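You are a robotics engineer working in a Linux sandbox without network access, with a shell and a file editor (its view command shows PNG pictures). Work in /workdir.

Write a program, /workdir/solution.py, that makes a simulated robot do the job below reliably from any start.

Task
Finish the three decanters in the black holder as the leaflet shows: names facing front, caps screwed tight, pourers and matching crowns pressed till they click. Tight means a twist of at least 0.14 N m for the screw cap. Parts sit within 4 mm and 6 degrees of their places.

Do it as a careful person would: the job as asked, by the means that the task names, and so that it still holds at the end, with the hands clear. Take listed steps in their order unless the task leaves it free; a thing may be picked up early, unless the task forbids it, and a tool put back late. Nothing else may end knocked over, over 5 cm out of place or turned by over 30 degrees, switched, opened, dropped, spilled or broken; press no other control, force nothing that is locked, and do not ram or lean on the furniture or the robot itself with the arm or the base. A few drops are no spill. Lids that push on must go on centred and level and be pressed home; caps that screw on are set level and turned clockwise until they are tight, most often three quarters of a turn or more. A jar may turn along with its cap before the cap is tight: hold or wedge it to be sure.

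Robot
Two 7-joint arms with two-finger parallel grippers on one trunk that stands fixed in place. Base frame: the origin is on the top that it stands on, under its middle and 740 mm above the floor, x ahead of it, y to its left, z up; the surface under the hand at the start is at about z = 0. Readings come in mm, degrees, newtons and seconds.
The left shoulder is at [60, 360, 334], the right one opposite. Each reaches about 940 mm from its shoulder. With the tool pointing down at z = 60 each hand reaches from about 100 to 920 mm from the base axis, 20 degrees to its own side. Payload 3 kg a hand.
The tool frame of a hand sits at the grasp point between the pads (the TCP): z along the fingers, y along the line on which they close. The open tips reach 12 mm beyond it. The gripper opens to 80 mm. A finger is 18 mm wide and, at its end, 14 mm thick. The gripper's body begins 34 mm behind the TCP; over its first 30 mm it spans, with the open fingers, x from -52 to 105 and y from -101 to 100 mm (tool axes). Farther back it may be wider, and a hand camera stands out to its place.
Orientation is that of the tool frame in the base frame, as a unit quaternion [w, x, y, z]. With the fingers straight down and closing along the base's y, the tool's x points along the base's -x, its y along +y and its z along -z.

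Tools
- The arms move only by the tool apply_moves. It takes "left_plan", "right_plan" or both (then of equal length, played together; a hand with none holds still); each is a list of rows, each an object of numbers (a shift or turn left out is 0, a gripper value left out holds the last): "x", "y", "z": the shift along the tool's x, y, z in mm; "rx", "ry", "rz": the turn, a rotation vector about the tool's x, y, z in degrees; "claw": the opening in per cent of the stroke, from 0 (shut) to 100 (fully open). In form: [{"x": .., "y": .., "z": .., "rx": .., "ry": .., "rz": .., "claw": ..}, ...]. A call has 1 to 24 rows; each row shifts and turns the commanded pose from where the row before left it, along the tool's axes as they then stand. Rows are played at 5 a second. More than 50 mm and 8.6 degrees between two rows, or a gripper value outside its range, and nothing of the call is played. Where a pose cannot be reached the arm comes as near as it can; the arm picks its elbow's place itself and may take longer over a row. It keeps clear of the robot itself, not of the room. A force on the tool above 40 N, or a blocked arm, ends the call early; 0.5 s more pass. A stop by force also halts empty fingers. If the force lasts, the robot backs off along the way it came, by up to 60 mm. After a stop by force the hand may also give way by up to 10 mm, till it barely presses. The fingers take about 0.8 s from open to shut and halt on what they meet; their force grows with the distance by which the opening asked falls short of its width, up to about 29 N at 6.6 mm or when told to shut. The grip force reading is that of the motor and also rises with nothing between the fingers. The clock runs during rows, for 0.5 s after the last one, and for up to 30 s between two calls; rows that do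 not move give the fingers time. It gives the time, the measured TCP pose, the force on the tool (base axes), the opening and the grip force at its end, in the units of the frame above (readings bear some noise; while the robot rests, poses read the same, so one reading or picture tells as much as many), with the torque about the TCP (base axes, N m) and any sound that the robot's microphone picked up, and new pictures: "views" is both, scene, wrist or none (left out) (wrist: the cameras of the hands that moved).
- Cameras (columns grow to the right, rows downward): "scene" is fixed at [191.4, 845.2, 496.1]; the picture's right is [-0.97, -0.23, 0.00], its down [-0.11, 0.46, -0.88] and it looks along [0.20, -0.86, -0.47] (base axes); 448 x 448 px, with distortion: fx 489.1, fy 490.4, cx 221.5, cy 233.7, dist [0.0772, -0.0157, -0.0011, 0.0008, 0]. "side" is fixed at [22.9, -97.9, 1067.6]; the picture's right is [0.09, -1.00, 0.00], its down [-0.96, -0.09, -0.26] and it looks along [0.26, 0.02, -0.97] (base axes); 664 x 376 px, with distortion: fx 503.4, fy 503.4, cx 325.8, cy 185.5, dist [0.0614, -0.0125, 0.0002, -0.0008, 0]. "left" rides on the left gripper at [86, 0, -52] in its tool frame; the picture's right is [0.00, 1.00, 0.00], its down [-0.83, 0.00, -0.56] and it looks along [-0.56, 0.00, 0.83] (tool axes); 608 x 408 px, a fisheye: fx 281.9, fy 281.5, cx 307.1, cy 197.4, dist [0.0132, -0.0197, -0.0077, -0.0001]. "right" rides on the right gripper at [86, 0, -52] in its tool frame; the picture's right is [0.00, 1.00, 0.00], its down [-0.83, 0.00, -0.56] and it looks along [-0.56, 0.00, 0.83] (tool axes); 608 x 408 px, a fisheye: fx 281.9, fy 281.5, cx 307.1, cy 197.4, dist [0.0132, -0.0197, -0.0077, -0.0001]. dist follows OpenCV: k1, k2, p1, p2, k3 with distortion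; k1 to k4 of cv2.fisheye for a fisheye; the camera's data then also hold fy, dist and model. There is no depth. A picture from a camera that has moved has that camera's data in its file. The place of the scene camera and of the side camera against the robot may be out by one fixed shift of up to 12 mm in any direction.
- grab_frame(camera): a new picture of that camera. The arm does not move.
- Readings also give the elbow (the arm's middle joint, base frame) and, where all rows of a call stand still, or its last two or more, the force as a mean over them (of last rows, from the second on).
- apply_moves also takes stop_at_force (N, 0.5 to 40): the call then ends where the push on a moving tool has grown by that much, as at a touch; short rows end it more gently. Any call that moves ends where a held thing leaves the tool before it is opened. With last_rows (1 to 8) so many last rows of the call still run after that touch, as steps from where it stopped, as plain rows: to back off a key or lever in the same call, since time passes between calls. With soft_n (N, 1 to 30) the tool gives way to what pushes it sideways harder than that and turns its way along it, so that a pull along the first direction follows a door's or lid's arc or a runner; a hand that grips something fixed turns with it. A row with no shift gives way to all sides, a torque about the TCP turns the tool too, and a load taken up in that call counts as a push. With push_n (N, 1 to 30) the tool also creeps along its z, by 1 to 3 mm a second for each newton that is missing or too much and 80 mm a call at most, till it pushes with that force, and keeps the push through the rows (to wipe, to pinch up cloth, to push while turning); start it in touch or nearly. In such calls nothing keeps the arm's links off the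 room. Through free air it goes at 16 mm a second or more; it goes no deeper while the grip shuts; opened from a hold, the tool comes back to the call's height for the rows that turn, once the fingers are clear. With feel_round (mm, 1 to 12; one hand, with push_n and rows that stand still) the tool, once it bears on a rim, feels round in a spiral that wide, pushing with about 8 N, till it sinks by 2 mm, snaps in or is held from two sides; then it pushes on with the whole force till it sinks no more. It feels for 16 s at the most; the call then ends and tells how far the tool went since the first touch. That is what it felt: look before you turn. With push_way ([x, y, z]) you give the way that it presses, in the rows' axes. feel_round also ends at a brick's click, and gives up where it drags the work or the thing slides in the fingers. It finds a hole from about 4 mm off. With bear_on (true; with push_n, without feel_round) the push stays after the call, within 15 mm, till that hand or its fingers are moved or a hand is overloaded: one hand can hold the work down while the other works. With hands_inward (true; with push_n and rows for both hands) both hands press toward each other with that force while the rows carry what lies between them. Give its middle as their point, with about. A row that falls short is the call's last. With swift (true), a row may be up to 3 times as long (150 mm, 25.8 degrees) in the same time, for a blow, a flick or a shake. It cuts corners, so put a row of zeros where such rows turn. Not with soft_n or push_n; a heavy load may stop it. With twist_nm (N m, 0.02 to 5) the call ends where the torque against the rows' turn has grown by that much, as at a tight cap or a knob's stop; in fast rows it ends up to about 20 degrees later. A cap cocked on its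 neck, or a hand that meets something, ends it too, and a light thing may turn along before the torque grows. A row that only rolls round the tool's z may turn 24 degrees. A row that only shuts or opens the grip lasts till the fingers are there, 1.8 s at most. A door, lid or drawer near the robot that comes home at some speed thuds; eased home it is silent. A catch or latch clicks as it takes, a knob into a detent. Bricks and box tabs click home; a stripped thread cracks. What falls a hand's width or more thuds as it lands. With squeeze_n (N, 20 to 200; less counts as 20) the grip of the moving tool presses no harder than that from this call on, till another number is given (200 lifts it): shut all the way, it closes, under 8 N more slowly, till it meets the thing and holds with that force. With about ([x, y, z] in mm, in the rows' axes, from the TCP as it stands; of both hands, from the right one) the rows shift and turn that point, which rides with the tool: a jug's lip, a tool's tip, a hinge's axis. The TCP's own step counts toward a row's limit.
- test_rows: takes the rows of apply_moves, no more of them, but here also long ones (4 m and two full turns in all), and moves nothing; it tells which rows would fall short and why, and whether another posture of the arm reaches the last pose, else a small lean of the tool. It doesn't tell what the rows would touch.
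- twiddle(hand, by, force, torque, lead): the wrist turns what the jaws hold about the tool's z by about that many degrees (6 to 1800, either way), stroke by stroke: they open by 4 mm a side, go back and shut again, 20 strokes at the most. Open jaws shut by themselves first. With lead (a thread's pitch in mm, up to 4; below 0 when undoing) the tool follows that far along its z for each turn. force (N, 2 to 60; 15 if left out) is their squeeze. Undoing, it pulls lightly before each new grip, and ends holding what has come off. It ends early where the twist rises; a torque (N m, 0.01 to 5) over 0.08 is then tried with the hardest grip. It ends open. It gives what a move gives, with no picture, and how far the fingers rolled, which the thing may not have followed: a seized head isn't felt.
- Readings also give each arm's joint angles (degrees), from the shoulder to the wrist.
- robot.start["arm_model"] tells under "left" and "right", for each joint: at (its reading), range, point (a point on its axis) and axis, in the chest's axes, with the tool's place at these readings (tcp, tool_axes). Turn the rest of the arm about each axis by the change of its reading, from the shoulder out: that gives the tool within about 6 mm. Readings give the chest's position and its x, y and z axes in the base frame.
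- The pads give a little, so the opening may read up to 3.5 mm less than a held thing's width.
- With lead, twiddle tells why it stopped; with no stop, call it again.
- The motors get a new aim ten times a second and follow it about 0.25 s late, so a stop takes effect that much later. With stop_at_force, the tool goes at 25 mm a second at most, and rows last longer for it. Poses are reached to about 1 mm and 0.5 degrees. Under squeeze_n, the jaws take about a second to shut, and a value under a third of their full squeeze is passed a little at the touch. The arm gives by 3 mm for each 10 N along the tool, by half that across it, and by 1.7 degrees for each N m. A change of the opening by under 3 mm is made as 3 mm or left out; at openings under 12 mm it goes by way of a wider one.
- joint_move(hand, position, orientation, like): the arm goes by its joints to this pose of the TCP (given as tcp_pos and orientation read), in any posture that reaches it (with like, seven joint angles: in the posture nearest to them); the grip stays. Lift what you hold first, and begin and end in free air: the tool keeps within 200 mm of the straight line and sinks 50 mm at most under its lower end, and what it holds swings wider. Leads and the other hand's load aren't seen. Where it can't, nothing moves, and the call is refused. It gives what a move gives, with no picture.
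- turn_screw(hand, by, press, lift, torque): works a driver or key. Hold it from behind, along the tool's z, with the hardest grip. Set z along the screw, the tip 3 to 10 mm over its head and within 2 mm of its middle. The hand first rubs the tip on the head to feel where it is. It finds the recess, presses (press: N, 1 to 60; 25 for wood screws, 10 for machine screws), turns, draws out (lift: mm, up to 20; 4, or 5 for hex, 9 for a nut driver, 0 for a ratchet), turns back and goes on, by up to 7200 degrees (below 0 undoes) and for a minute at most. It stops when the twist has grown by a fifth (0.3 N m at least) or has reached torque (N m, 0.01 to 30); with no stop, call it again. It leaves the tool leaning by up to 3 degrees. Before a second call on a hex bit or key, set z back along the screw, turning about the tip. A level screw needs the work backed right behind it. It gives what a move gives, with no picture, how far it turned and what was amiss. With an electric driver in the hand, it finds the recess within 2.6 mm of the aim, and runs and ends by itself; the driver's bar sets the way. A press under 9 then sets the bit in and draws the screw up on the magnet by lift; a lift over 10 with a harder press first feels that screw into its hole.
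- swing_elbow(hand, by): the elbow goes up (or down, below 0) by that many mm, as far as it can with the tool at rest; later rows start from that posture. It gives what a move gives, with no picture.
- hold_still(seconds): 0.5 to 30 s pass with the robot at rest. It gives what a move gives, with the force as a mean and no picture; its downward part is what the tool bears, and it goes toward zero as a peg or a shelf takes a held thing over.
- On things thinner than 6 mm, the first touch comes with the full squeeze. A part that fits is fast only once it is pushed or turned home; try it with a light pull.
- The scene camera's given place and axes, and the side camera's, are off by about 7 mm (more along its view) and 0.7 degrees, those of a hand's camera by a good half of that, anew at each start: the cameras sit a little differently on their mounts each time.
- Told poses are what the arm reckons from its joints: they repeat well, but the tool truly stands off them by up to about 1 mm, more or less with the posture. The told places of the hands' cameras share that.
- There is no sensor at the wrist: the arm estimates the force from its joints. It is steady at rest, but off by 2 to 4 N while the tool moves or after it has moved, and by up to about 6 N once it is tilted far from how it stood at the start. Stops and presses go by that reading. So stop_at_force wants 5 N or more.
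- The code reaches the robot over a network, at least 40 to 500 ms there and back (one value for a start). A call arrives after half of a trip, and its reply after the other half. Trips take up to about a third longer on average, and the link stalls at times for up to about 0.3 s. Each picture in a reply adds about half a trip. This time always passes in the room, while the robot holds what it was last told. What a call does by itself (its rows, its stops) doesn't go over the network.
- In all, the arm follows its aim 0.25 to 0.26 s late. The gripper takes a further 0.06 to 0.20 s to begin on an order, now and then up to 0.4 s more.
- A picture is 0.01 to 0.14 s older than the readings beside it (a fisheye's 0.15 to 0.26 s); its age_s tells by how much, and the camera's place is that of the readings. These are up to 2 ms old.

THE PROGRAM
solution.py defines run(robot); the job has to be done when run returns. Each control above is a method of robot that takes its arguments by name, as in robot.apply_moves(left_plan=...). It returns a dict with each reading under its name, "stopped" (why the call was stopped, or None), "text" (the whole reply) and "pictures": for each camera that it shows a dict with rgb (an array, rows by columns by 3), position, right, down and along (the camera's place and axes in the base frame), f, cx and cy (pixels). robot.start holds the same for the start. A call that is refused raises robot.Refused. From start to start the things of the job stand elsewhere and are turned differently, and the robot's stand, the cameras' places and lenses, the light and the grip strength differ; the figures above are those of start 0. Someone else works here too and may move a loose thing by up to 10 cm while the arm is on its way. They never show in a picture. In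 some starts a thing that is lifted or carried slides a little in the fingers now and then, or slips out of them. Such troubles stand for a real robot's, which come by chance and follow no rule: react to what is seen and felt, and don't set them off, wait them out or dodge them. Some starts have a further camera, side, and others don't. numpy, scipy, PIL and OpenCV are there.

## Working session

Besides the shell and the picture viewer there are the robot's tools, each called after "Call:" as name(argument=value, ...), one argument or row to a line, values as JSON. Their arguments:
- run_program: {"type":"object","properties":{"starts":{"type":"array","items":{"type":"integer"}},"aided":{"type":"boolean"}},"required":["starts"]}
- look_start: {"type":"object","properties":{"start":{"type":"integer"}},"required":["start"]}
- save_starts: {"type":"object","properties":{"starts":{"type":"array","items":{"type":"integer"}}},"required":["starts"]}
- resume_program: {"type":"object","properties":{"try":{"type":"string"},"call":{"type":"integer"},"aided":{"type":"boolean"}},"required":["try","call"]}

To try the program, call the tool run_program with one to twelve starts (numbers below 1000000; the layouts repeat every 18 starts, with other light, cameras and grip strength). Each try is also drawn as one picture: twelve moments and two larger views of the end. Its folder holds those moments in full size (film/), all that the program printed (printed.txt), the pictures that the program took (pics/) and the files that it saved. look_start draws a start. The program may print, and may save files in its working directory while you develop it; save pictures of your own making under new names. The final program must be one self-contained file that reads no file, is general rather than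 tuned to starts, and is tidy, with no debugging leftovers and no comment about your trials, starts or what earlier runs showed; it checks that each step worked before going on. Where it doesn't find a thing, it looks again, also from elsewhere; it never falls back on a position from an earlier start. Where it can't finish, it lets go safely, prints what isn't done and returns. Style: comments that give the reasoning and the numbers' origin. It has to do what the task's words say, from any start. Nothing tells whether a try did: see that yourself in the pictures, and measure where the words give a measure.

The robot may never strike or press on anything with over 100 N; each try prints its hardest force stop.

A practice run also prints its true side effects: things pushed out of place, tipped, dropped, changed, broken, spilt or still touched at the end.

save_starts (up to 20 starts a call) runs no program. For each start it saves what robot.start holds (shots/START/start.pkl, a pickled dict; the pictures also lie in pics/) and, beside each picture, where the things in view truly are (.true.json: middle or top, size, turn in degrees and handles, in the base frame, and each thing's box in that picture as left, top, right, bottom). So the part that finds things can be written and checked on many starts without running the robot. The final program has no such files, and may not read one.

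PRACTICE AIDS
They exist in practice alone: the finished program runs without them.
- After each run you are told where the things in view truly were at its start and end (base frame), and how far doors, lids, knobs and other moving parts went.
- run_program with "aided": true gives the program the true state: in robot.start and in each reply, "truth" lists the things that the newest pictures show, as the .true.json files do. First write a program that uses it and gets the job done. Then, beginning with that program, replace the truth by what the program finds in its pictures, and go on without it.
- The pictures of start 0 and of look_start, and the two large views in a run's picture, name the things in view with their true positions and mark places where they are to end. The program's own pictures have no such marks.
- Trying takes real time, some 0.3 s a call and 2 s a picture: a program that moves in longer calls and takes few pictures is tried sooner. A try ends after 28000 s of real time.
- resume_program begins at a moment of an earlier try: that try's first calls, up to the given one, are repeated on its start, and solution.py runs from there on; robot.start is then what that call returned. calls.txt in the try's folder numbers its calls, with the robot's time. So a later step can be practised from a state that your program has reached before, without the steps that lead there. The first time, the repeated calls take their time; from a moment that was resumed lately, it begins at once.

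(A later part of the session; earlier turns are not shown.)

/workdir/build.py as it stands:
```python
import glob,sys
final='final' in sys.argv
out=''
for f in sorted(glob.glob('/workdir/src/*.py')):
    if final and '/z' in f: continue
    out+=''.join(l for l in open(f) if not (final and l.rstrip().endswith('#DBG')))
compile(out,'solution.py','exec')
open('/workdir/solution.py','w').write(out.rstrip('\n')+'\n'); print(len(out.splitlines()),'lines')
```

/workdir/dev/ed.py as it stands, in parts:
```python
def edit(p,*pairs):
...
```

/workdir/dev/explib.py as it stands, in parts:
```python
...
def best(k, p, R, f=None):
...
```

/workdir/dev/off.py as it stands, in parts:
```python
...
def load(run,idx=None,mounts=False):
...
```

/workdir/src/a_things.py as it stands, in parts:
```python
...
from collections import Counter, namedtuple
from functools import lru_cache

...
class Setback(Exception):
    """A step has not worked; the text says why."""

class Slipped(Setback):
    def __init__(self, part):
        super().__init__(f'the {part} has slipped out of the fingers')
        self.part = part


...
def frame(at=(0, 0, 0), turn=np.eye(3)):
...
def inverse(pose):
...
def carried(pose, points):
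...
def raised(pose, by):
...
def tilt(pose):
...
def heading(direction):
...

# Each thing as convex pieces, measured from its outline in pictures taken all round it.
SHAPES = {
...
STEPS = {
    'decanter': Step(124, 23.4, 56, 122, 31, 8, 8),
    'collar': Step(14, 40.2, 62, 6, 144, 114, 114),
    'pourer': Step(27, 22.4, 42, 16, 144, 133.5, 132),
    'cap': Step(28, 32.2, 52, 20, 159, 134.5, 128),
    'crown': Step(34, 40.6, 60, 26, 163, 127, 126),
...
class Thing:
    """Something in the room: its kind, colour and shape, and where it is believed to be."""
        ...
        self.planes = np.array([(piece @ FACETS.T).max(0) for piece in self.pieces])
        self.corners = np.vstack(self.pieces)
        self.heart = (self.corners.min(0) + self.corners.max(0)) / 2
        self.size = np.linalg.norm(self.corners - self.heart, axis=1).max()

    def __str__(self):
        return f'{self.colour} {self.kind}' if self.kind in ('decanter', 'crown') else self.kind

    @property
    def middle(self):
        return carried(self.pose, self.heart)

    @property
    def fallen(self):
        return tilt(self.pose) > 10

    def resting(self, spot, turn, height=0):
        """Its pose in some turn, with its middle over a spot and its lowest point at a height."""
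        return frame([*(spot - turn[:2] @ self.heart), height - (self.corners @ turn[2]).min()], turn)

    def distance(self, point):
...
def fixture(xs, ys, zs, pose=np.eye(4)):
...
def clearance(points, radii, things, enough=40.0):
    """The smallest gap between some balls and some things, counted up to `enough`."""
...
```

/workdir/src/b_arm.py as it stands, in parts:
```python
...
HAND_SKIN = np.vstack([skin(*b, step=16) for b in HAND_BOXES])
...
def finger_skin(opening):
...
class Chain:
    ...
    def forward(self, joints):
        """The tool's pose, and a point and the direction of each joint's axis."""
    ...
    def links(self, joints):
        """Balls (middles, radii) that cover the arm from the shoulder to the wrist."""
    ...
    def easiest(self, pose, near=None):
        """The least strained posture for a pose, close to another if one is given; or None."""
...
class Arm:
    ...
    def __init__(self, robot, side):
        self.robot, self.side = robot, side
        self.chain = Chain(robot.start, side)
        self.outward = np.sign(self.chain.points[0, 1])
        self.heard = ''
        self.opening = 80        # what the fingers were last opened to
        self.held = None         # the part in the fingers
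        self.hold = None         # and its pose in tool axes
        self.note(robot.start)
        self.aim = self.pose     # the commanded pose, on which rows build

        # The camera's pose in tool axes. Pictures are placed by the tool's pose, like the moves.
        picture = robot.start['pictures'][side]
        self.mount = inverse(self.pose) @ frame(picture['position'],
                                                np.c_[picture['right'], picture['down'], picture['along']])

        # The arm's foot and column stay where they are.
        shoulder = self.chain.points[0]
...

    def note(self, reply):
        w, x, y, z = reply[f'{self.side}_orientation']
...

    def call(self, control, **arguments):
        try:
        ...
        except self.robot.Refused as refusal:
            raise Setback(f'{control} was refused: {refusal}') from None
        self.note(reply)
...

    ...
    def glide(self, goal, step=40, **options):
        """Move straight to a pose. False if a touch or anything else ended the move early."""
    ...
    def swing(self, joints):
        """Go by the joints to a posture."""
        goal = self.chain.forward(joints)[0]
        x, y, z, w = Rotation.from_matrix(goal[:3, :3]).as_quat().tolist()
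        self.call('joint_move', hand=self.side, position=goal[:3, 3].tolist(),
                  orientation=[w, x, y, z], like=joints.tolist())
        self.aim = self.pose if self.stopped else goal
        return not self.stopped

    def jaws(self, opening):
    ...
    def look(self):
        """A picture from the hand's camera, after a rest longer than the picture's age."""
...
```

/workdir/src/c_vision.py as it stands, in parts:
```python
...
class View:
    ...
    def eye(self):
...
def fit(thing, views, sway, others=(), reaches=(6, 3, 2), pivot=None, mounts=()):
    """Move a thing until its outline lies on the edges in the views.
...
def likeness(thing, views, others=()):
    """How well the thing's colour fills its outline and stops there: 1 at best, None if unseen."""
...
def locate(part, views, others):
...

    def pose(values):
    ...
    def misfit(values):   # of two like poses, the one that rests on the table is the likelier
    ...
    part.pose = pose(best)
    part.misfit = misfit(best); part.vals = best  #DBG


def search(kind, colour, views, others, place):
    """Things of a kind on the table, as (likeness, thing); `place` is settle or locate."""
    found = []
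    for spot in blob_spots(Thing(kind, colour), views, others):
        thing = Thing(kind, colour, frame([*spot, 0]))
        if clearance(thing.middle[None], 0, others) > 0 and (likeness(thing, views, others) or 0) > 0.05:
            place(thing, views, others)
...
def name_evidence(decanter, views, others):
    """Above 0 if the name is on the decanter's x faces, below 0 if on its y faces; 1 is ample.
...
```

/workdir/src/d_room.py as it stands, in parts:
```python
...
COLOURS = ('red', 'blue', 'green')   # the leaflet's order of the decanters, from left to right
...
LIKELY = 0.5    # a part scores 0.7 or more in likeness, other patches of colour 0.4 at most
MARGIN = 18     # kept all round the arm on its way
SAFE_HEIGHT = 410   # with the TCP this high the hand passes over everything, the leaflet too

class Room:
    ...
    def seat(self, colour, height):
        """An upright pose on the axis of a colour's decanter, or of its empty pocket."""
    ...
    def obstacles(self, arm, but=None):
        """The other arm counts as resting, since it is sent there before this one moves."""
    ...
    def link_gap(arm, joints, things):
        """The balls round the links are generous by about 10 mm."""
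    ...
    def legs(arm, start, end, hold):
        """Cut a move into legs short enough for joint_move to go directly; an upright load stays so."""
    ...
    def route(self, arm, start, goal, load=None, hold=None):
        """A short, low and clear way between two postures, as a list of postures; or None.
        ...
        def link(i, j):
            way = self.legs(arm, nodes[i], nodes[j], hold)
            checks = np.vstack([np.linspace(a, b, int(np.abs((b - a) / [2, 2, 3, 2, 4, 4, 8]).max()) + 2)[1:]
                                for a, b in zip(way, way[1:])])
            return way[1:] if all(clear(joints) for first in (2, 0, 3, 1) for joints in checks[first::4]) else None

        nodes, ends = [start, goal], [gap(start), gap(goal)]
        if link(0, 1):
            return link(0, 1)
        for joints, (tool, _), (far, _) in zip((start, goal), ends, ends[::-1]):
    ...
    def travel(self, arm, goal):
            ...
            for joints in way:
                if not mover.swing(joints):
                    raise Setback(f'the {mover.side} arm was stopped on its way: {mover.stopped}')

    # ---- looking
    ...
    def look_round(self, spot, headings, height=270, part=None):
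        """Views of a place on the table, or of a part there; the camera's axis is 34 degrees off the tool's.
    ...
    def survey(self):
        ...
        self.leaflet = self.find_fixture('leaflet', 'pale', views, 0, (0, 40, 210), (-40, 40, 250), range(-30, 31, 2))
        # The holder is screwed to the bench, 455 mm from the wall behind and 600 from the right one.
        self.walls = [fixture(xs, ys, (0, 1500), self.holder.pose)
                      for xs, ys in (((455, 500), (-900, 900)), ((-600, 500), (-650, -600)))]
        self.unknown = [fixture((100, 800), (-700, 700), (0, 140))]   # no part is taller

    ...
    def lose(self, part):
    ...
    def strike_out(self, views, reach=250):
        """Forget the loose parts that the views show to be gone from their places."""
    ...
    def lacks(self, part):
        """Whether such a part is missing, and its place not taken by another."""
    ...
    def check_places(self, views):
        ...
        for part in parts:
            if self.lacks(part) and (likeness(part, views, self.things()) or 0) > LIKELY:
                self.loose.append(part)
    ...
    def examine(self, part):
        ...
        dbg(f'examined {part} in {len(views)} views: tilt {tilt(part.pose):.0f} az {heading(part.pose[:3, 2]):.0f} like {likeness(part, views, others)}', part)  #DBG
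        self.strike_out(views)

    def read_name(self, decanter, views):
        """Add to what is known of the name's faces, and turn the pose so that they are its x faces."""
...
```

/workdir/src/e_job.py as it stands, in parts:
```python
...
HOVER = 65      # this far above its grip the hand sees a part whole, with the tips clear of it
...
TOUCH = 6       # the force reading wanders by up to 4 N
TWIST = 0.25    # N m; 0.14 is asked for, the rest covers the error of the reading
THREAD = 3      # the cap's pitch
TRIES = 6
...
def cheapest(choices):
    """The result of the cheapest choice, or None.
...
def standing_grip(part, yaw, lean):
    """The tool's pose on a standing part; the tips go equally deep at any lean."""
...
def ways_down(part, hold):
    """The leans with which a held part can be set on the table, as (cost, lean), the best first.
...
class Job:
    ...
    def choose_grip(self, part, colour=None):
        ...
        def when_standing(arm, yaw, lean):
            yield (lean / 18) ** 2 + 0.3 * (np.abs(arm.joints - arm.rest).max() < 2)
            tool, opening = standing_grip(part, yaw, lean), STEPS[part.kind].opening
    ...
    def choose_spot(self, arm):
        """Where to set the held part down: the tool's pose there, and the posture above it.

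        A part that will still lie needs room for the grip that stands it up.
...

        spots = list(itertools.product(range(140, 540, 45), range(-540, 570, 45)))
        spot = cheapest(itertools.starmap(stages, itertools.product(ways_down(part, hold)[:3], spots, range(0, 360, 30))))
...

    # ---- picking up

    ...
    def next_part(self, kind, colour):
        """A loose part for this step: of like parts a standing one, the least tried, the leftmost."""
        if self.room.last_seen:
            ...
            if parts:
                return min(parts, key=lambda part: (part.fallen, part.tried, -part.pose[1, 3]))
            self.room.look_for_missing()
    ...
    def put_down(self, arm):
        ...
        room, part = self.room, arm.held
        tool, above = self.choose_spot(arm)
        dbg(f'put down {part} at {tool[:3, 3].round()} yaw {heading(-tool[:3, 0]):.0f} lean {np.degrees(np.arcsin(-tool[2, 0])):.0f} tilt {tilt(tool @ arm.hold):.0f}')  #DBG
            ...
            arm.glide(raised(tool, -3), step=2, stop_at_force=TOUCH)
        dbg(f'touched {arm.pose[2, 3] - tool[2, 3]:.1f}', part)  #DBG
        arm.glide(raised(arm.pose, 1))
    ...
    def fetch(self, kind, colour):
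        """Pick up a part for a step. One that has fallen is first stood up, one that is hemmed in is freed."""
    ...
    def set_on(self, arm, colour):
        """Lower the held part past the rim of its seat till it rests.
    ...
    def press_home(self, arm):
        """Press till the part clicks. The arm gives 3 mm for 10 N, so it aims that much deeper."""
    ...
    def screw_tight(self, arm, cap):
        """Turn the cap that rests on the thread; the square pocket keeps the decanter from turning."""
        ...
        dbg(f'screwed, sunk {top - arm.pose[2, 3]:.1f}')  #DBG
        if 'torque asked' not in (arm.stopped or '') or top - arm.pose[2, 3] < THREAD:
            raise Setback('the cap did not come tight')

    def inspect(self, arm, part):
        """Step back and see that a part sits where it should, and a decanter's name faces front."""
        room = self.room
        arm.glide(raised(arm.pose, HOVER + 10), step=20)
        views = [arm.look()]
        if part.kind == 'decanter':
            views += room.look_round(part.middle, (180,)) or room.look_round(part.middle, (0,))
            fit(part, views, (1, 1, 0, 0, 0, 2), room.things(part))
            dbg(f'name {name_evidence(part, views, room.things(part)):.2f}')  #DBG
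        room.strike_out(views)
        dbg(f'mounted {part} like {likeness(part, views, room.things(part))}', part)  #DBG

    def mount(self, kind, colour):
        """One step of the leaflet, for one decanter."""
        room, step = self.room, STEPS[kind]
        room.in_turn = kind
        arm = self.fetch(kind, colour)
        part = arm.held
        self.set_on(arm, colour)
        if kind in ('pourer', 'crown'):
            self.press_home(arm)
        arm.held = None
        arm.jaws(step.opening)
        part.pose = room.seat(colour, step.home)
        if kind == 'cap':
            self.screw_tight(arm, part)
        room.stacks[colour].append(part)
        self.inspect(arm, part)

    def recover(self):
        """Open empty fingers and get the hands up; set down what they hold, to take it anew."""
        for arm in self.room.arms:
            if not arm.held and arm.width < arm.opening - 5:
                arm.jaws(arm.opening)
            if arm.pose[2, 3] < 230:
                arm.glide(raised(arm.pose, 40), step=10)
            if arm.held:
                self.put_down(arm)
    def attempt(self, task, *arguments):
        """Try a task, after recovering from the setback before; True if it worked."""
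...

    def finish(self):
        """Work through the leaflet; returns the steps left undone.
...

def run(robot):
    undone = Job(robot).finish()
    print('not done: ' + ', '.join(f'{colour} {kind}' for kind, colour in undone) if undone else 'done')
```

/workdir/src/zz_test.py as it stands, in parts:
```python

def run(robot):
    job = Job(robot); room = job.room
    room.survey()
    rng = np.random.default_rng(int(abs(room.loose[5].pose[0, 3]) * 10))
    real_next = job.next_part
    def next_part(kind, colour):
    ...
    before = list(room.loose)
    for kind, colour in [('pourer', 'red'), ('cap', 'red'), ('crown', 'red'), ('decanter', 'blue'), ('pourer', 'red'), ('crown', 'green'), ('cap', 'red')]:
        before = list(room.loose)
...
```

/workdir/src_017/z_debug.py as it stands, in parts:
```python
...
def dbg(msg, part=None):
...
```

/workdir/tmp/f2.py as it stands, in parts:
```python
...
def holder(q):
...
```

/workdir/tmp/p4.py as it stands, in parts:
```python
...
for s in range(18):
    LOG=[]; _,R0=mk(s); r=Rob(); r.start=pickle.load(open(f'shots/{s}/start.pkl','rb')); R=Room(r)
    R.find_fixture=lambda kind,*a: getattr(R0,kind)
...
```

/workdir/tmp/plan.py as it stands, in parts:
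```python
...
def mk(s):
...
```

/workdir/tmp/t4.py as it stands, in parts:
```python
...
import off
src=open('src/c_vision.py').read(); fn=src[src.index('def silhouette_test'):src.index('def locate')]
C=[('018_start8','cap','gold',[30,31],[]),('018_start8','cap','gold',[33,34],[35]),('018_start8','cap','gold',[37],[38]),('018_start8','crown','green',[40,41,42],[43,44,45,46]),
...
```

```bash
cd /workdir; cat > tmp/t8.py <<'E'
src=open('tmp/plan.py').read().split("if __name__")[0]; exec(src)
J,R=mk(11)
a=R.arms[0]
def lf(pose,arms):
    options = [(arm, arm.chain.easiest(pose)) for arm in arms if not arm.held]
    options = [(arm.chain.strain(joints)[0], arm, joints) for arm, joints in options if joints is not None]
    for strain, arm, joints in sorted(options, key=lambda option: option[0]):
        things, hand = R.obstacles(arm), carried(pose, np.vstack([HAND_SKIN, finger_skin(80)]))
        room = clearance(hand, 0, things, R.link_gap(arm, joints, things))
        w=R.route(arm, arm.joints, joints)
        print(arm.side,pose[:3,3].round(),joints.round(),'strain %.1f room %.0f'%(strain,room),'base %.0f'%clearance(hand,0,[arm.base],200),'links-base %.0f'%clearance(*[x[3:] for x in arm.chain.links(joints)],[arm.base],200), w and np.round(w).tolist())
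        if strain<6 and room>MARGIN and w: return [1]
    return []
R.look_from=lf
R.look_round((170,220),(0,120,240))
E
python3 tmp/t8.py
```

```text
right [ 37. 219. 270.] [ 93.   9.  -0. 116.   0.  54.  92.] strain 0.0 room -69 base 200 links-base -92 None
right [145. 219. 270.] [ 67.  13.  10. 112.  20.  62.  67.] strain 0.2 room -6 base 200 links-base -92 None
left [145. 219. 270.] [-10. -91.  45. 171.  44. 118.  -4.] strain 8.2 room 5 base 5 links-base -93 [[-5.0, -64.0, 22.0, 135.0, 22.0, 98.0, -2.0], [-10.0, -91.0, 45.0, 171.0, 44.0, 118.0, -4.0]]
right [ 50. 163. 270.] [ 48.   0.  43. 128.  -0.  52.  66.] strain 0.4 room -63 base 200 links-base -92 None
right [148. 209. 270.] [ 69.  15.   8. 107.  14.  71.  46.] strain 0.1 room -37 base 200 links-base -92 None
right [ 49. 275. 270.] [137.  28. -53. 102.  25.  62. 100.] strain 0.9 room -69 base 200 links-base -92 None
right [147. 230. 270.] [ 67.  10.  11. 117.  23.  51.  88.] strain 0.2 room -46 base 200 links-base -92 None
left [147. 230. 270.] [  2. -82.  41. 171.  35. 107. -18.] strain 5.6 room 2 base 2 links-base -92 [[1.0, -59.0, 21.0, 135.0, 17.0, 92.0, -9.0], [2.0, -82.0, 41.0, 171.0, 35.0, 107.0, -18.0]]
right [-10. 219. 340.] [ 98.   6.  -1. 110.   0.  64.  97.] strain 0.0 room -48 base 200 links-base -92 None
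left [-10. 219. 340.] [ 89. -90.  18. 171.  18.  98.  92.] strain 6.7 room -6 base -6 links-base -92 None
right [127. 219. 340.] [ 72.   8.   6. 107.  20.  70.  70.] strain 0.2 room -12 base 200 links-base -92 None
left [127. 219. 340.] [ 10. -79.  23. 165.  29. 112.  17.] strain 2.6 room 1 base 1 links-base -93 [[5.0, -58.0, 12.0, 132.0, 14.0, 95.0, 9.0], [10.0, -79.0, 23.0, 165.0, 29.0, 112.0, 17.0]]
right [  7. 143. 340.] [ 96.  -7.  -0. 126.  -0.  61.  71.] strain 0.0 room -41 base 200 links-base -92 None
left [  7. 143. 340.] [ 62. -78.  31. 165.  30.  91.  95.] strain 2.6 room 6 base 56 links-base -92 [[21.0, -48.0, -0.0, 127.0, -0.0, 81.0, 33.0], [42.0, -60.0, -1.0, 154.0, -1.0, 85.0, 67.0], [61.0, -76.0, 28.0, 160.0, 27.0, 94.0, 95.0], [62.0, -78.0, 31.0, 165.0, 30.0, 91.0, 95.0]]
right [132. 201. 340.] [ 73.  10.   4. 103.  15.  79.  48.] strain 0.1 room -24 base 200 links-base -92 None
left [132. 201. 340.] [ 15. -81.  19. 168.  33. 106.  46.] strain 3.7 room -3 base -3 links-base -93 [[7.0, -59.0, 9.0, 134.0, 16.0, 92.0, 23.0], [15.0, -81.0, 19.0, 168.0, 33.0, 106.0, 46.0]]
right [  6. 295. 340.] [143.  33. -62.  90.  30.  75. 102.] strain 1.5 room -58 base 200 links-base -93 None
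right [131. 237. 340.] [ 73.   7.   6. 111.  22.  59.  93.] strain 0.2 room 3 base 200 links-base -92 [[36.0, -15.0, 3.0, 105.0, 11.0, 68.0, 46.0], [73.0, 7.0, 6.0, 111.0, 22.0, 59.0, 93.0]]
left [131. 237. 340.] [ 11. -78.  26. 164.  22. 113.  -8.] strain 2.1 room 27 base 27 links-base -93 [[5.0, -58.0, 13.0, 132.0, 11.0, 95.0, -4.0], [11.0, -78.0, 26.0, 164.0, 22.0, 113.0, -8.0]]
right [237. 106. 270.] [ 70.  -4.  -1. 133.  -0.  51. -51.] strain 0.0 room 50 base 200 links-base -92 [[35.0, -20.0, -1.0, 116.0, -0.0, 64.0, -25.0], [70.0, -4.0, -1.0, 133.0, -0.0, 51.0, -51.0]]
right [236. 335. 270.] [  76.   34.    0.   79.   -0.   67. -164.] strain 0.0 room -2 base 200 links-base -93 [[38.0, -2.0, 0.0, 90.0, 0.0, 72.0, -82.0], [76.0, 34.0, 0.0, 79.0, -0.0, 67.0, -164.0]]
right [182. 242. 270.] [  85.    8.   -6.  124.  -12.   29. -152.] strain 0.1 room -40 base 200 links-base -92 None
right [181. 352. 270.] [  80.   35.    0.   78.   -0.   68. -185.] strain 0.0 room -57 base 200 links-base -93 None
right [171. 245. 270.] [  73.    8.    7.  125.    2.   27. -188.] strain 0.0 room -31 base 200 links-base -92 None
left [171. 245. 270.] [110. -88. -44. 171. -41. 114.   9.] strain 6.9 room 17 base 17 links-base -92 [[36.0, -54.0, -14.0, 123.0, -13.0, 90.0, 3.0], [73.0, -71.0, -29.0, 147.0, -27.0, 102.0, 6.0], [110.0, -88.0, -44.0, 171.0, -41.0, 114.0, 9.0]]
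right [278. 297. 270.] [  71.   28.    0.   88.   -0.   64. -143.] strain 0.0 room 47 base 200 links-base -92 [[36.0, -4.0, 0.0, 94.0, -0.0, 71.0, -72.0], [71.0, 28.0, 0.0, 88.0, -0.0, 64.0, -143.0]]
```

```bash
cd /workdir; cat dev/ed.py; cp -r src src_019; cat > tmp/ed1.py <<'E'
import sys; sys.path.insert(0,'dev')
from ed import edit
edit('a_things.py',('''class Slipped(Setback):''','''class Refusal(Setback):
    """The robot has refused a call, and nothing has moved."""


class Slipped(Setback):'''))
edit('b_arm.py',
("raise Setback(f'{control} was refused: {refusal}') from None","raise Refusal(f'{control} was refused: {refusal}') from None"),
("        self.note(robot.start)\n","        self.barred = []         # postures that it failed to get to\n        self.note(robot.start)\n"),
('''        """Go by the joints to a posture."""
        goal = self.chain.forward(joints)[0]
        x, y, z, w = Rotation.from_matrix(goal[:3, :3]).as_quat().tolist()
        self.call('joint_move', hand=self.side, position=goal[:3, 3].tolist(),
                  orientation=[w, x, y, z], like=joints.tolist())
        self.aim = self.pose if self.stopped else goal
        return not self.stopped
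''','''        """Go by the joints to a posture. If the robot refuses or meets something, that is not tried again."""
        goal = self.chain.forward(joints)[0]
        x, y, z, w = Rotation.from_matrix(goal[:3, :3]).as_quat().tolist()
        try:
            self.call('joint_move', hand=self.side, position=goal[:3, 3].tolist(),
                      orientation=[w, x, y, z], like=joints.tolist())
        except Refusal:
            self.barred.append(joints)
            raise
        self.aim = self.pose if self.stopped else goal
        if self.stopped:
            self.barred.append(joints)
            raise Setback(f'the {self.side} arm met something on its way')

    def shuns(self, joints):
        """Whether a posture is close to a barred one; the way to rest is always worth another try."""
        return any(np.abs(joints - barred).max() < 8 < np.abs(joints - self.rest).max() for barred in self.barred)
'''))
edit('c_vision.py',
('''    part.misfit = misfit(best); part.vals = best  #DBG
''','''    part.misfit = misfit(best); part.vals = best  #DBG
    if part.kind == 'pourer':
        # When it stands, its shaded foot has the table's colour and is missing from the silhouette.
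        # Its edges tell: an upright pose then has twice as many of them, and otherwise fewer.
        upright = Thing(part.kind, part.colour, part.resting(best[:2], np.eye(3)))
        fallen = fit(part, views, (0.5, 0.5, 0.3, 2, 2, 2), others, (4, 3, 2), frame(part.middle))
        if fit(upright, views, (3, 3, 0, 0, 0, 0), others, (8, 4, 2)) > 1.3 * fallen:
            part.pose = upright.pose
'''))
edit('d_room.py',
('''            way = self.legs(arm, nodes[i], nodes[j], hold)
''','''            way = self.legs(arm, nodes[i], nodes[j], hold)
            if any(map(arm.shuns, way[1:])):
                return None
'''),
('''        if link(0, 1):
''','''        if link(0, 1) or arm.shuns(goal):
'''),
('''                if not mover.swing(joints):
                    raise Setback(f'the {mover.side} arm was stopped on its way: {mover.stopped}')
''','''                mover.swing(joints)
'''),
(('''        for strain, arm, joints in sorted(options''','''        return []
'''),'''        for strain, arm, joints in sorted(options, key=lambda option: option[0] + 1.5 * option[1].at_rest):
            things, hand = self.obstacles(arm), carried(pose, np.vstack([HAND_SKIN, finger_skin(80)]))
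            room = clearance(hand, 0, things, self.link_gap(arm, joints, things))
            if strain < 4 and room > MARGIN and self.route(arm, arm.joints, joints):
                with suppress(Refusal):
                    self.travel(arm, joints)
                    return [arm.look()]
'''),
('''        # The holder is screwed to the bench, 455 mm from the wall behind and 600 from the right one.
        self.walls = [fixture(xs, ys, (0, 1500), self.holder.pose)
                      for xs, ys in (((455, 500), (-900, 900)), ((-600, 500), (-650, -600)))]
''','''        self.walls = [fixture(*spans, self.holder.pose) for spans in SURROUNDINGS]
'''),
('''SAFE_HEIGHT = 410 ''','''# The holder is screwed to the bench. Seen from it, in x, y and z: the wall behind, the one on
# the right, and the equipment on the next bench to the left.
SURROUNDINGS = [((455, 500), (-900, 900), (0, 1500)), ((-600, 500), (-650, -600), (0, 1500)),
                ((70, 500), (670, 1200), (0, 330))]
SAFE_HEIGHT = 410 '''),
("if self.lacks(part) and (likeness(part, views, self.things()) or 0) > LIKELY:","if self.lacks(part) and (likeness(part, views, self.things()) or 0) > 0.6:   # a bare neck gets to 0.5"),
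('''        self.strike_out(views)

    def read_name''','''        if likeness(part, views, others) is None:
            self.lose(part)
        self.strike_out(views)

    def read_name'''))
edit('b_arm.py',('''    def note(self, reply):''','''    @property
    def at_rest(self):
        return np.abs(self.joints - self.rest).max() < 2

    def note(self, reply):'''))
edit('a_things.py',('from functools','from contextlib import suppress\nfrom functools'))
edit('e_job.py',
("0.3 * (np.abs(arm.joints - arm.rest).max() < 2)","0.3 * arm.at_rest"),
('''        """Where to set the held part down: the tool's pose there, and the posture above it.
''','''        """Where to set the held part down: the tool's pose there and the posture above it; or None.
'''),
(('''        spots = list(itertools.product(range(140''','''    # ---- picking up'''),
'''        # Far enough from the robot to be seen all round, and 150 mm from the bench's ends.
        spots = list(itertools.product(range(200, 540, 45), room.holder.pose[1, 3] + np.arange(-450, 451, 45)))
        return cheapest(itertools.starmap(stages, itertools.product(ways_down(part, hold)[:3], spots, range(0, 360, 30))))

'''),
('''of like parts a standing one, the least tried, the leftmost."""''','''of like parts one that blocks a seat, or a standing one, the least tried."""'''),
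("key=lambda part: (part.fallen, part.tried, -part.pose[1, 3])","key=lambda part: (part.pose[2, 3] < 100, part.fallen, part.tried, -part.pose[1, 3])"),
(('''        tool, above = self.choose_spot(arm)''','''        dbg(f'touched {arm.pose[2, 3] - tool'''),
'''        below = raised(arm.pose, -carried(part.pose, part.corners)[:, 2].min())   # the last resort
        tool, above = self.choose_spot(arm) or (below, arm.joints)
        dbg(f'put down {part} at {tool[:3, 3].round()} yaw {heading(-tool[:3, 0]):.0f} lean {np.degrees(np.arcsin(-tool[2, 0])):.0f} tilt {tilt(tool @ arm.hold):.0f}')  #DBG
        room.travel(arm, above)
        tips = carried(tool, finger_skin(arm.width))[:, 2].min()   # they are not to touch the table
        if arm.glide(raised(tool, 12), step=15, stop_at_force=TOUCH + 3):
            arm.glide(raised(tool, max(-3, 1 - tips)), step=2, stop_at_force=TOUCH)
'''),
(('''        if 'torque asked' not in (arm.stopped or '') or top''','''    def recover(self)'''),
'''        if 'torque asked' not in (arm.stopped or '') or top - arm.pose[2, 3] < THREAD:
            # It is cocked or has not caught. Undone, it stays in the fingers and can be taken anew.
            arm.call('twiddle', hand=arm.side, by=-1440, force=15, torque=2 * TWIST, lead=-THREAD)
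            arm.aim = arm.pose
            arm.jaws(0)
            arm.held, arm.hold = cap, inverse(standing_grip(cap, 0, 0)) @ cap.pose
            raise Setback('the cap did not come tight')

    def inspect(self, arm, stack):
        """Step back and see that the last part sits where it should, and a decanter's name faces front."""
        room, part = self.room, stack[-1]
        arm.glide(raised(arm.pose, HOVER + 10), step=20)
        views, others = [arm.look()], room.things(part)
        if part.kind == 'decanter':
            views += room.look_round(part.middle, (180,)) or room.look_round(part.middle, (0,))
            fit(part, views, (1, 1, 0, 0, 0, 2), others)
            dbg(f'name {name_evidence(part, views, others):.2f}')  #DBG
        room.strike_out(views)
        score = likeness(part, views, others)
        dbg(f'mounted {part} like {score}', part)  #DBG
        if score is not None and score < 0.3:   # in its place a part scores over 0.8
            room.last_seen.append(stack.pop().middle)
            raise Setback(f'the {part} is not on its seat')
        if part.kind == 'decanter' and name_evidence(part, views, others) < -0.3:
            part.named = 0.0
            room.read_name(part, views)
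            room.loose.append(stack.pop())
            raise Setback(f'the name on the {part} faces sideways')

    def mount(self, kind, colour):
        """One step of the leaflet, for one decanter."""
        room, step = self.room, STEPS[kind]
        room.in_turn = kind
        arm = self.fetch(kind, colour)
        part = arm.held
        self.set_on(arm, colour)
        if kind in ('pourer', 'crown'):
            self.press_home(arm)
        arm.held = None
        arm.jaws(step.opening)
        part.pose = room.seat(colour, step.home)
        if kind == 'cap':
            self.screw_tight(arm, part)
        room.stacks[colour].append(part)
        self.inspect(arm, room.stacks[colour])

'''),
(('''    def finish(self):''','''def run(robot)'''),
'''    def undone(self):
        return [(kind, colour) for index, kind in enumerate(STEPS) for colour in reversed(COLOURS)
                if len(self.room.stacks[colour]) <= index]

    def finish(self):
        """Work through the leaflet, as far as it goes.

        The leaflet leaves the order of the decanters free, so one that gives trouble waits
        for the others, whose parts are then out of the way.
        """
        failures = Counter()
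        if any(self.attempt(self.room.survey) for _ in range(TRIES)):
            while steps := self.undone():
                step = min((step for step in steps if step[0] == steps[0][0]), key=failures.__getitem__)
                if failures[step] == TRIES:
                    break
                failures[step] += not self.attempt(self.mount, *step)
        any(self.attempt(self.withdraw) for _ in range(TRIES))


'''),
('''    undone = Job(robot).finish()
    print('not done: ' + ', '.join(f'{colour} {kind}' for kind, colour in undone) if undone else 'done')''',
'''    job = Job(robot)
    job.finish()
    undone = ', '.join(f'{kind} ({colour})' for kind, colour in job.undone())
    print(f'not done: {undone}' if undone else 'done')'''))
E
python3 tmp/ed1.py && mv src/zz_test.py dev/zz_test_drop.py && python3 build.py; grep -n "return \[\]" -B8 -A3 src/d_room.py | head -40
```

```text
def edit(p,*pairs):
    p='/workdir/src/'+p; s=open(p).read()
    for a,b in pairs:
        if isinstance(a,tuple):
            i=s.index(a[0]); j=s.index(a[1],i) if a[1] else len(s); s=s[:i]+b+s[j:]
        else:
            assert s.count(a)==1,(p,a,s.count(a)); s=s.replace(a,b)
    open(p,'w').write(s)
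1676 lines
144-        options = [(arm.chain.strain(joints)[0], arm, joints) for arm, joints in options if joints is not None]
145-        for strain, arm, joints in sorted(options, key=lambda option: option[0] + 1.5 * option[1].at_rest):
146-            things, hand = self.obstacles(arm), carried(pose, np.vstack([HAND_SKIN, finger_skin(80)]))
147-            room = clearance(hand, 0, things, self.link_gap(arm, joints, things))
148-            if strain < 4 and room > MARGIN and self.route(arm, arm.joints, joints):
149-                with suppress(Refusal):
150-                    self.travel(arm, joints)
151-                    return [arm.look()]
152:        return []
153-
154-    def look_round(self, spot, headings, height=270, part=None):
155-        """Views of a place on the table, or of a part there; the camera's axis is 34 degrees off the tool's.
```

```bash
cd /workdir; python3 - <<'E'
import pickle
F={s:float(pickle.load(open(f'shots/{s}/start.pkl','rb'))['pictures']['left']['f']) for s in range(18)}
print(F)
t=open('dev/zz_test_drop.py').read()
t=t.replace("def run(robot):\n", f"_run = run\ndef run(robot):\n    if min(abs(robot.start['pictures']['left']['f'] - f) for f in ({F[11]}, {F[12]})) > 1e-3: return _run(robot)\n")
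t=t.replace("[('pourer', 'red'), ('cap', 'red'), ('crown', 'red'), ('decanter', 'blue'), ('pourer', 'red'), ('crown', 'green'), ('cap', 'red')]","[('pourer', 'red'), ('cap', 'red'), ('decanter', 'green'), ('pourer', 'red'), ('cap', 'red'), ('collar', 'red')]")
open('src/zz_test.py','w').write(t)
E
python3 build.py
```

```text
{0: 281.9, 1: 281.9, 2: 281.9, 3: 281.9, 4: 281.9, 5: 281.9, 6: 281.9, 7: 281.9, 8: 281.9, 9: 281.9, 10: 281.9, 11: 281.9, 12: 281.9, 13: 281.9, 14: 281.9, 15: 281.9, 16: 281.9, 17: 281.9}
1718 lines
```

Call:
run_program(
  starts=[11,12,26,27,28,31],
  aided=true,
)

```text
start 11: the program ran to its end; ended at 3402 s after 1591 calls; force stops 0; side effects: none; picture: runs/020_start11/film.png
truly, at the start (base frame, mm): red decanter middle [481.0, 305.0, 68.0], turned -57.0 degrees; neck collar middle [424.0, 64.0, 6.0], turned -130.0 degrees; blue decanter middle [195.0, 176.0, 68.0], turned -59.0 degrees; neck collar middle [180.0, 43.0, 6.0], turned 23.0 degrees; green decanter middle [323.0, 204.0, 68.0], turned -105.0 degrees; neck collar middle [446.0, -189.0, 6.0], turned 15.0 degrees; pourer middle [245.0, -315.0, 15.0], turned -90.0 degrees; screw cap middle [334.0, -315.0, 18.0], turned -121.0 degrees; red crown middle [498.0, -343.0, 24.0], turned -89.0 degrees; pourer middle [245.0, -370.0, 15.0], turned -90.0 degrees; screw cap middle [339.0, -394.0, 18.0], turned -114.0 degrees; blue crown middle [438.0, -381.0, 24.0], turned -97.0 degrees; pourer middle [245.0, -425.0, 15.0], turned -90.0 degrees; screw cap middle [298.0, -509.0, 18.0], turned -171.0 degrees; green crown middle [432.0, -303.0, 24.0], turned -82.0 degrees; decanter leaflet middle [597.0, 41.0, 133.0], turned -90.0 degrees
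truly, at the end (base frame, mm): red decanter middle [481.0, 305.0, 68.0], turned -57.0 degrees; neck collar middle [426.0, 51.0, 6.0], turned -134.0 degrees; blue decanter middle [195.0, 176.0, 68.0], turned -59.0 degrees; neck collar middle [180.0, 43.0, 6.0], turned 23.0 degrees; green decanter middle [296.0, 188.0, 33.0], turned -61.0 degrees; neck collar middle [446.0, -189.0, 6.0], turned 15.0 degrees; pourer middle [471.0, -490.0, 13.0], turned -62.0 degrees; screw cap middle [220.0, 253.0, 17.0], turned 134.0 degrees; red crown middle [498.0, -343.0, 24.0], turned -89.0 degrees; pourer middle [426.0, -85.0, 13.0], turned 75.0 degrees; screw cap middle [339.0, -394.0, 18.0], turned -114.0 degrees; blue crown middle [438.0, -381.0, 24.0], turned -97.0 degrees; pourer middle [245.0, -425.0, 15.0], turned -90.0 degrees; screw cap middle [298.0, -509.0, 18.0], turned -171.0 degrees; green crown middle [432.0, -303.0, 24.0], turned -82.0 degrees
something has been moved near the green decanter
something has been moved near the green decanter
something has been moved near the green decanter
something has been moved near the green decanter
joint_move was refused: it found no way there; nothing moved
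joint_move was refused: it found no way there; nothing moved
joint_move was refused: it found no way there; nothing moved
something has been moved near the blue decanter
something has been moved near the blue decanter
something has been moved near the blue decanter
something has been moved near the blue decanter

start 12: the program ran to its end; ended at 3784 s after 1927 calls; force stops 0; side effects: none; picture: runs/020_start12/film.png
truly, at the start (base frame, mm): red decanter middle [371.0, 303.0, 68.0], turned 44.0 degrees; neck collar middle [491.0, 4.0, 6.0], turned -167.0 degrees; blue decanter middle [155.0, 180.0, 68.0], turned 174.0 degrees; neck collar middle [180.0, -144.0, 6.0], turned 42.0 degrees; green decanter middle [422.0, 217.0, 68.0], turned -109.0 degrees; neck collar middle [366.0, 22.0, 6.0], turned -5.0 degrees; pourer middle [245.0, -315.0, 15.0], turned -90.0 degrees; screw cap middle [391.0, -329.0, 18.0], turned -81.0 degrees; red crown middle [542.0, -337.0, 24.0], turned -128.0 degrees; pourer middle [245.0, -370.0, 15.0], turned -90.0 degrees; screw cap middle [333.0, -335.0, 18.0], turned -80.0 degrees; blue crown middle [432.0, -428.0, 24.0], turned -104.0 degrees; pourer middle [245.0, -425.0, 15.0], turned -90.0 degrees; screw cap middle [315.0, -451.0, 18.0], turned -126.0 degrees; green crown middle [388.0, -228.0, 24.0], turned -67.0 degrees; decanter leaflet middle [630.0, -20.0, 133.0], turned -90.0 degrees
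truly, at the end (base frame, mm): red decanter middle [285.0, 366.0, 68.0], turned 59.0 degrees; neck collar middle [516.0, 331.0, 21.0], turned 90.0 degrees; blue decanter middle [155.0, 180.0, 68.0], turned 174.0 degrees; neck collar middle [180.0, -144.0, 6.0], turned 42.0 degrees; green decanter middle [469.0, 408.0, 68.0], turned 175.0 degrees; neck collar middle [345.0, 17.0, 20.0], turned -21.0 degrees; pourer middle [380.0, 230.0, 13.0], turned 110.0 degrees; screw cap middle [198.0, -223.0, 17.0], turned 90.0 degrees; red crown middle [542.0, -337.0, 24.0], turned -128.0 degrees; pourer middle [245.0, -370.0, 15.0], turned -90.0 degrees; screw cap middle [333.0, -335.0, 18.0], turned -80.0 degrees; blue crown middle [432.0, -428.0, 24.0], turned -104.0 degrees; pourer middle [245.0, -425.0, 15.0], turned -90.0 degrees; screw cap middle [315.0, -451.0, 18.0], turned -126.0 degrees; green crown middle [388.0, -228.0, 24.0], turned -67.0 degrees
something has been moved near the cap
something has been moved near the cap
something has been moved near the cap
the cap does not stand up
the cap does not stand up
the cap does not stand up
joint_move was refused: it found no way there; nothing moved
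the collar does not stand up
the collar does not stand up
no hand gets at the collar
no hand gets at the collar

start 26: the program ran to its end; ended at 2686 s after 1378 calls; force stops 0; side effects: none; picture: runs/020_start26/film.png
truly, at the start (base frame, mm): red decanter middle [367.0, 371.0, 68.0], turned -81.0 degrees; neck collar middle [178.0, -94.0, 6.0], turned 156.0 degrees; blue decanter middle [166.0, 237.0, 68.0], turned -19.0 degrees; neck collar middle [513.0, -316.0, 6.0], turned -177.0 degrees; green decanter middle [401.0, 191.0, 68.0], turned -138.0 degrees; neck collar middle [168.0, 94.0, 6.0], turned -123.0 degrees; pourer middle [245.0, -315.0, 15.0], turned -90.0 degrees; screw cap middle [356.0, -282.0, 18.0], turned -117.0 degrees; red crown middle [420.0, -341.0, 24.0], turned 75.0 degrees; pourer middle [245.0, -370.0, 15.0], turned -90.0 degrees; screw cap middle [308.0, -377.0, 18.0], turned -98.0 degrees; blue crown middle [489.0, -429.0, 24.0], turned -121.0 degrees; pourer middle [245.0, -425.0, 15.0], turned -90.0 degrees; screw cap middle [352.0, -443.0, 18.0], turned 168.0 degrees; green crown middle [396.0, -168.0, 24.0], turned -125.0 degrees; decanter leaflet middle [628.0, -26.0, 133.0], turned -89.0 degrees
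truly, at the end (base frame, mm): red decanter middle [291.0, 412.0, 68.0], turned -55.0 degrees; neck collar middle [178.0, -94.0, 6.0], turned 156.0 degrees; blue decanter middle [166.0, 237.0, 68.0], turned -19.0 degrees; neck collar middle [513.0, -316.0, 6.0], turned -177.0 degrees; green decanter middle [405.0, 257.0, 26.0], turned -140.0 degrees; neck collar middle [427.0, 50.0, 6.0], turned 46.0 degrees; pourer middle [408.0, 316.0, 14.0], turned 53.0 degrees; screw cap middle [515.0, 410.0, 18.0], turned 163.0 degrees; red crown middle [420.0, -341.0, 24.0], turned 75.0 degrees; pourer middle [245.0, -370.0, 15.0], turned -90.0 degrees; screw cap middle [308.0, -377.0, 18.0], turned -98.0 degrees; blue crown middle [489.0, -429.0, 24.0], turned -121.0 degrees; pourer middle [245.0, -425.0, 15.0], turned -90.0 degrees; screw cap middle [352.0, -443.0, 18.0], turned 168.0 degrees; green crown middle [396.0, -168.0, 24.0], turned -125.0 degrees
the hand met something on its way to the green decanter
the hand met something on its way to the green decanter
the hand met something on its way to the green decanter
the hand met something on its way to the green decanter
the pourer does not stand up
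the pourer does not stand up
something has been moved near the cap
something has been moved near the cap

start 27: the program ran to its end; ended at 2026 s after 1160 calls; force stops 0; side effects: none; picture: runs/020_start27/film.png
truly, at the start (base frame, mm): red decanter middle [472.0, 418.0, 68.0], turned -88.0 degrees; neck collar middle [54.0, 151.0, 6.0], turned 153.0 degrees; blue decanter middle [226.0, 334.0, 68.0], turned 176.0 degrees; neck collar middle [199.0, -54.0, 6.0], turned 36.0 degrees; green decanter middle [307.0, 311.0, 68.0], turned -127.0 degrees; neck collar middle [437.0, 76.0, 6.0], turned 104.0 degrees; pourer middle [245.0, -215.0, 15.0], turned -90.0 degrees; screw cap middle [427.0, -156.0, 18.0], turned -56.0 degrees; red crown middle [480.0, -245.0, 24.0], turned -85.0 degrees; pourer middle [245.0, -270.0, 15.0], turned -90.0 degrees; screw cap middle [417.0, -299.0, 18.0], turned -120.0 degrees; blue crown middle [471.0, -382.0, 24.0], turned -54.0 degrees; pourer middle [245.0, -325.0, 15.0], turned -90.0 degrees; screw cap middle [350.0, -261.0, 18.0], turned -54.0 degrees; green crown middle [427.0, -38.0, 24.0], turned -81.0 degrees; decanter leaflet middle [628.0, 167.0, 133.0], turned -89.0 degrees
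truly, at the end (base frame, mm): red decanter middle [472.0, 418.0, 68.0], turned -88.0 degrees; neck collar middle [54.0, 151.0, 6.0], turned 153.0 degrees; blue decanter middle [226.0, 334.0, 68.0], turned 176.0 degrees; neck collar middle [199.0, -54.0, 6.0], turned 36.0 degrees; green decanter middle [422.0, 286.0, 68.0], turned 115.0 degrees; neck collar middle [427.0, 106.0, 6.0], turned 112.0 degrees; pourer middle [380.0, 512.0, 13.0], turned 123.0 degrees; screw cap middle [516.0, -119.0, 18.0], turned -31.0 degrees; red crown middle [480.0, -245.0, 24.0], turned -85.0 degrees; pourer middle [245.0, -270.0, 15.0], turned -90.0 degrees; screw cap middle [417.0, -299.0, 18.0], turned -120.0 degrees; blue crown middle [471.0, -382.0, 24.0], turned -54.0 degrees; pourer middle [245.0, -325.0, 15.0], turned -90.0 degrees; screw cap middle [351.0, -263.0, 18.0], turned -53.0 degrees; green crown middle [427.0, -38.0, 24.0], turned -81.0 degrees
the hand met something on its way to the collar

start 28: the program ran to its end; ended at 3144 s after 1531 calls; force stops 0; side effects: none; picture: runs/020_start28/film.png
truly, at the start (base frame, mm): red decanter middle [530.0, 292.0, 68.0], turned 1.0 degrees; neck collar middle [175.0, -243.0, 6.0], turned 62.0 degrees; blue decanter middle [135.0, 228.0, 68.0], turned -47.0 degrees; neck collar middle [400.0, 124.0, 6.0], turned -89.0 degrees; green decanter middle [342.0, 274.0, 68.0], turned -69.0 degrees; neck collar middle [178.0, -6.0, 6.0], turned -85.0 degrees; pourer middle [245.0, -315.0, 15.0], turned -90.0 degrees; screw cap middle [316.0, -279.0, 18.0], turned -91.0 degrees; red crown middle [499.0, -358.0, 24.0], turned -95.0 degrees; pourer middle [245.0, -370.0, 15.0], turned -90.0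 degrees; screw cap middle [338.0, -363.0, 18.0], turned -154.0 degrees; blue crown middle [421.0, -340.0, 24.0], turned -88.0 degrees; pourer middle [245.0, -425.0, 15.0], turned -90.0 degrees; screw cap middle [426.0, -449.0, 18.0], turned -95.0 degrees; green crown middle [429.0, -201.0, 24.0], turned -116.0 degrees; decanter leaflet middle [576.0, -29.0, 133.0], turned -88.0 degrees
truly, at the end (base frame, mm): red decanter middle [530.0, 292.0, 68.0], turned 1.0 degrees; neck collar middle [175.0, -243.0, 6.0], turned 62.0 degrees; blue decanter middle [135.0, 228.0, 68.0], turned -47.0 degrees; neck collar middle [425.0, 231.0, 6.0], turned 102.0 degrees; green decanter middle [330.0, 240.0, 33.0], turned -25.0 degrees; neck collar middle [178.0, -6.0, 6.0], turned -85.0 degrees; pourer middle [438.0, 401.0, 13.0], turned 59.0 degrees; screw cap middle [341.0, 395.0, 17.0], turned 29.0 degrees; red crown middle [499.0, -358.0, 24.0], turned -95.0 degrees; pourer middle [245.0, -370.0, 15.0], turned -90.0 degrees; screw cap middle [338.0, -363.0, 18.0], turned -154.0 degrees; blue crown middle [421.0, -340.0, 24.0], turned -88.0 degrees; pourer middle [245.0, -425.0, 15.0], turned -90.0 degrees; screw cap middle [426.0, -449.0, 18.0], turned -95.0 degrees; green crown middle [429.0, -201.0, 24.0], turned -116.0 degrees
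something has been moved near the cap
the cap does not stand up
the cap does not stand up
the cap does not stand up
the green decanter has slipped out of the fingers
something has been moved near the green decanter
something has been moved near the green decanter
something has been moved near the green decanter
something has been moved near the green decanter
something has been moved near the pourer
something has been moved near the pourer
something has been moved near the pourer
something has been moved near the pourer
something has been moved near the cap
joint_move was refused: it found no way there; nothing moved
something has been moved near the cap

start 31: the program ran to its end; ended at 2966 s after 1629 calls; force stops 0; side effects: none; picture: runs/020_start31/film.png
truly, at the start (base frame, mm): red decanter middle [323.0, 309.0, 68.0], turned -41.0 degrees; neck collar middle [504.0, 259.0, 6.0], turned 17.0 degrees; blue decanter middle [288.0, 210.0, 68.0], turned -39.0 degrees; neck collar middle [409.0, 99.0, 6.0], turned 89.0 degrees; green decanter middle [380.0, 198.0, 68.0], turned -102.0 degrees; neck collar middle [424.0, -2.0, 6.0], turned -169.0 degrees; pourer middle [245.0, -315.0, 15.0], turned -90.0 degrees; screw cap middle [426.0, -274.0, 18.0], turned -91.0 degrees; red crown middle [463.0, -348.0, 24.0], turned -107.0 degrees; pourer middle [245.0, -370.0, 15.0], turned -90.0 degrees; screw cap middle [356.0, -382.0, 18.0], turned -116.0 degrees; blue crown middle [437.0, -433.0, 24.0], turned 30.0 degrees; pourer middle [245.0, -425.0, 15.0], turned -90.0 degrees; screw cap middle [277.0, -494.0, 18.0], turned -97.0 degrees; green crown middle [425.0, -138.0, 24.0], turned -99.0 degrees; decanter leaflet middle [606.0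, -51.0, 133.0], turned -96.0 degrees
truly, at the end (base frame, mm): red decanter middle [323.0, 309.0, 68.0], turned -41.0 degrees; neck collar middle [504.0, 259.0, 6.0], turned 17.0 degrees; blue decanter middle [273.0, 220.0, 68.0], turned -62.0 degrees; neck collar middle [426.0, 94.0, 6.0], turned 84.0 degrees; green decanter middle [319.0, 168.0, 33.0], turned -80.0 degrees; neck collar middle [424.0, -2.0, 6.0], turned -169.0 degrees; pourer middle [471.0, 411.0, 13.0], turned -107.0 degrees; screw cap middle [514.0, -490.0, 18.0], turned 100.0 degrees; red crown middle [463.0, -348.0, 24.0], turned -107.0 degrees; pourer middle [245.0, -370.0, 15.0], turned -90.0 degrees; screw cap middle [477.0, -241.0, 16.0], turned 176.0 degrees; blue crown middle [437.0, -433.0, 24.0], turned 30.0 degrees; pourer middle [245.0, -425.0, 15.0], turned -90.0 degrees; screw cap middle [277.0, -494.0, 18.0], turned -97.0 degrees; green crown middle [427.0, -129.0, 24.0], turned 19.0 degrees
something has been moved near the collar
something has been moved near the collar
something has been moved near the collar
something has been moved near the collar
the cap does not stand up
the cap does not stand up
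the cap does not stand up
the cap does not stand up
something has been moved near the collar
something has been moved near the collar
something has been moved near the collar
```

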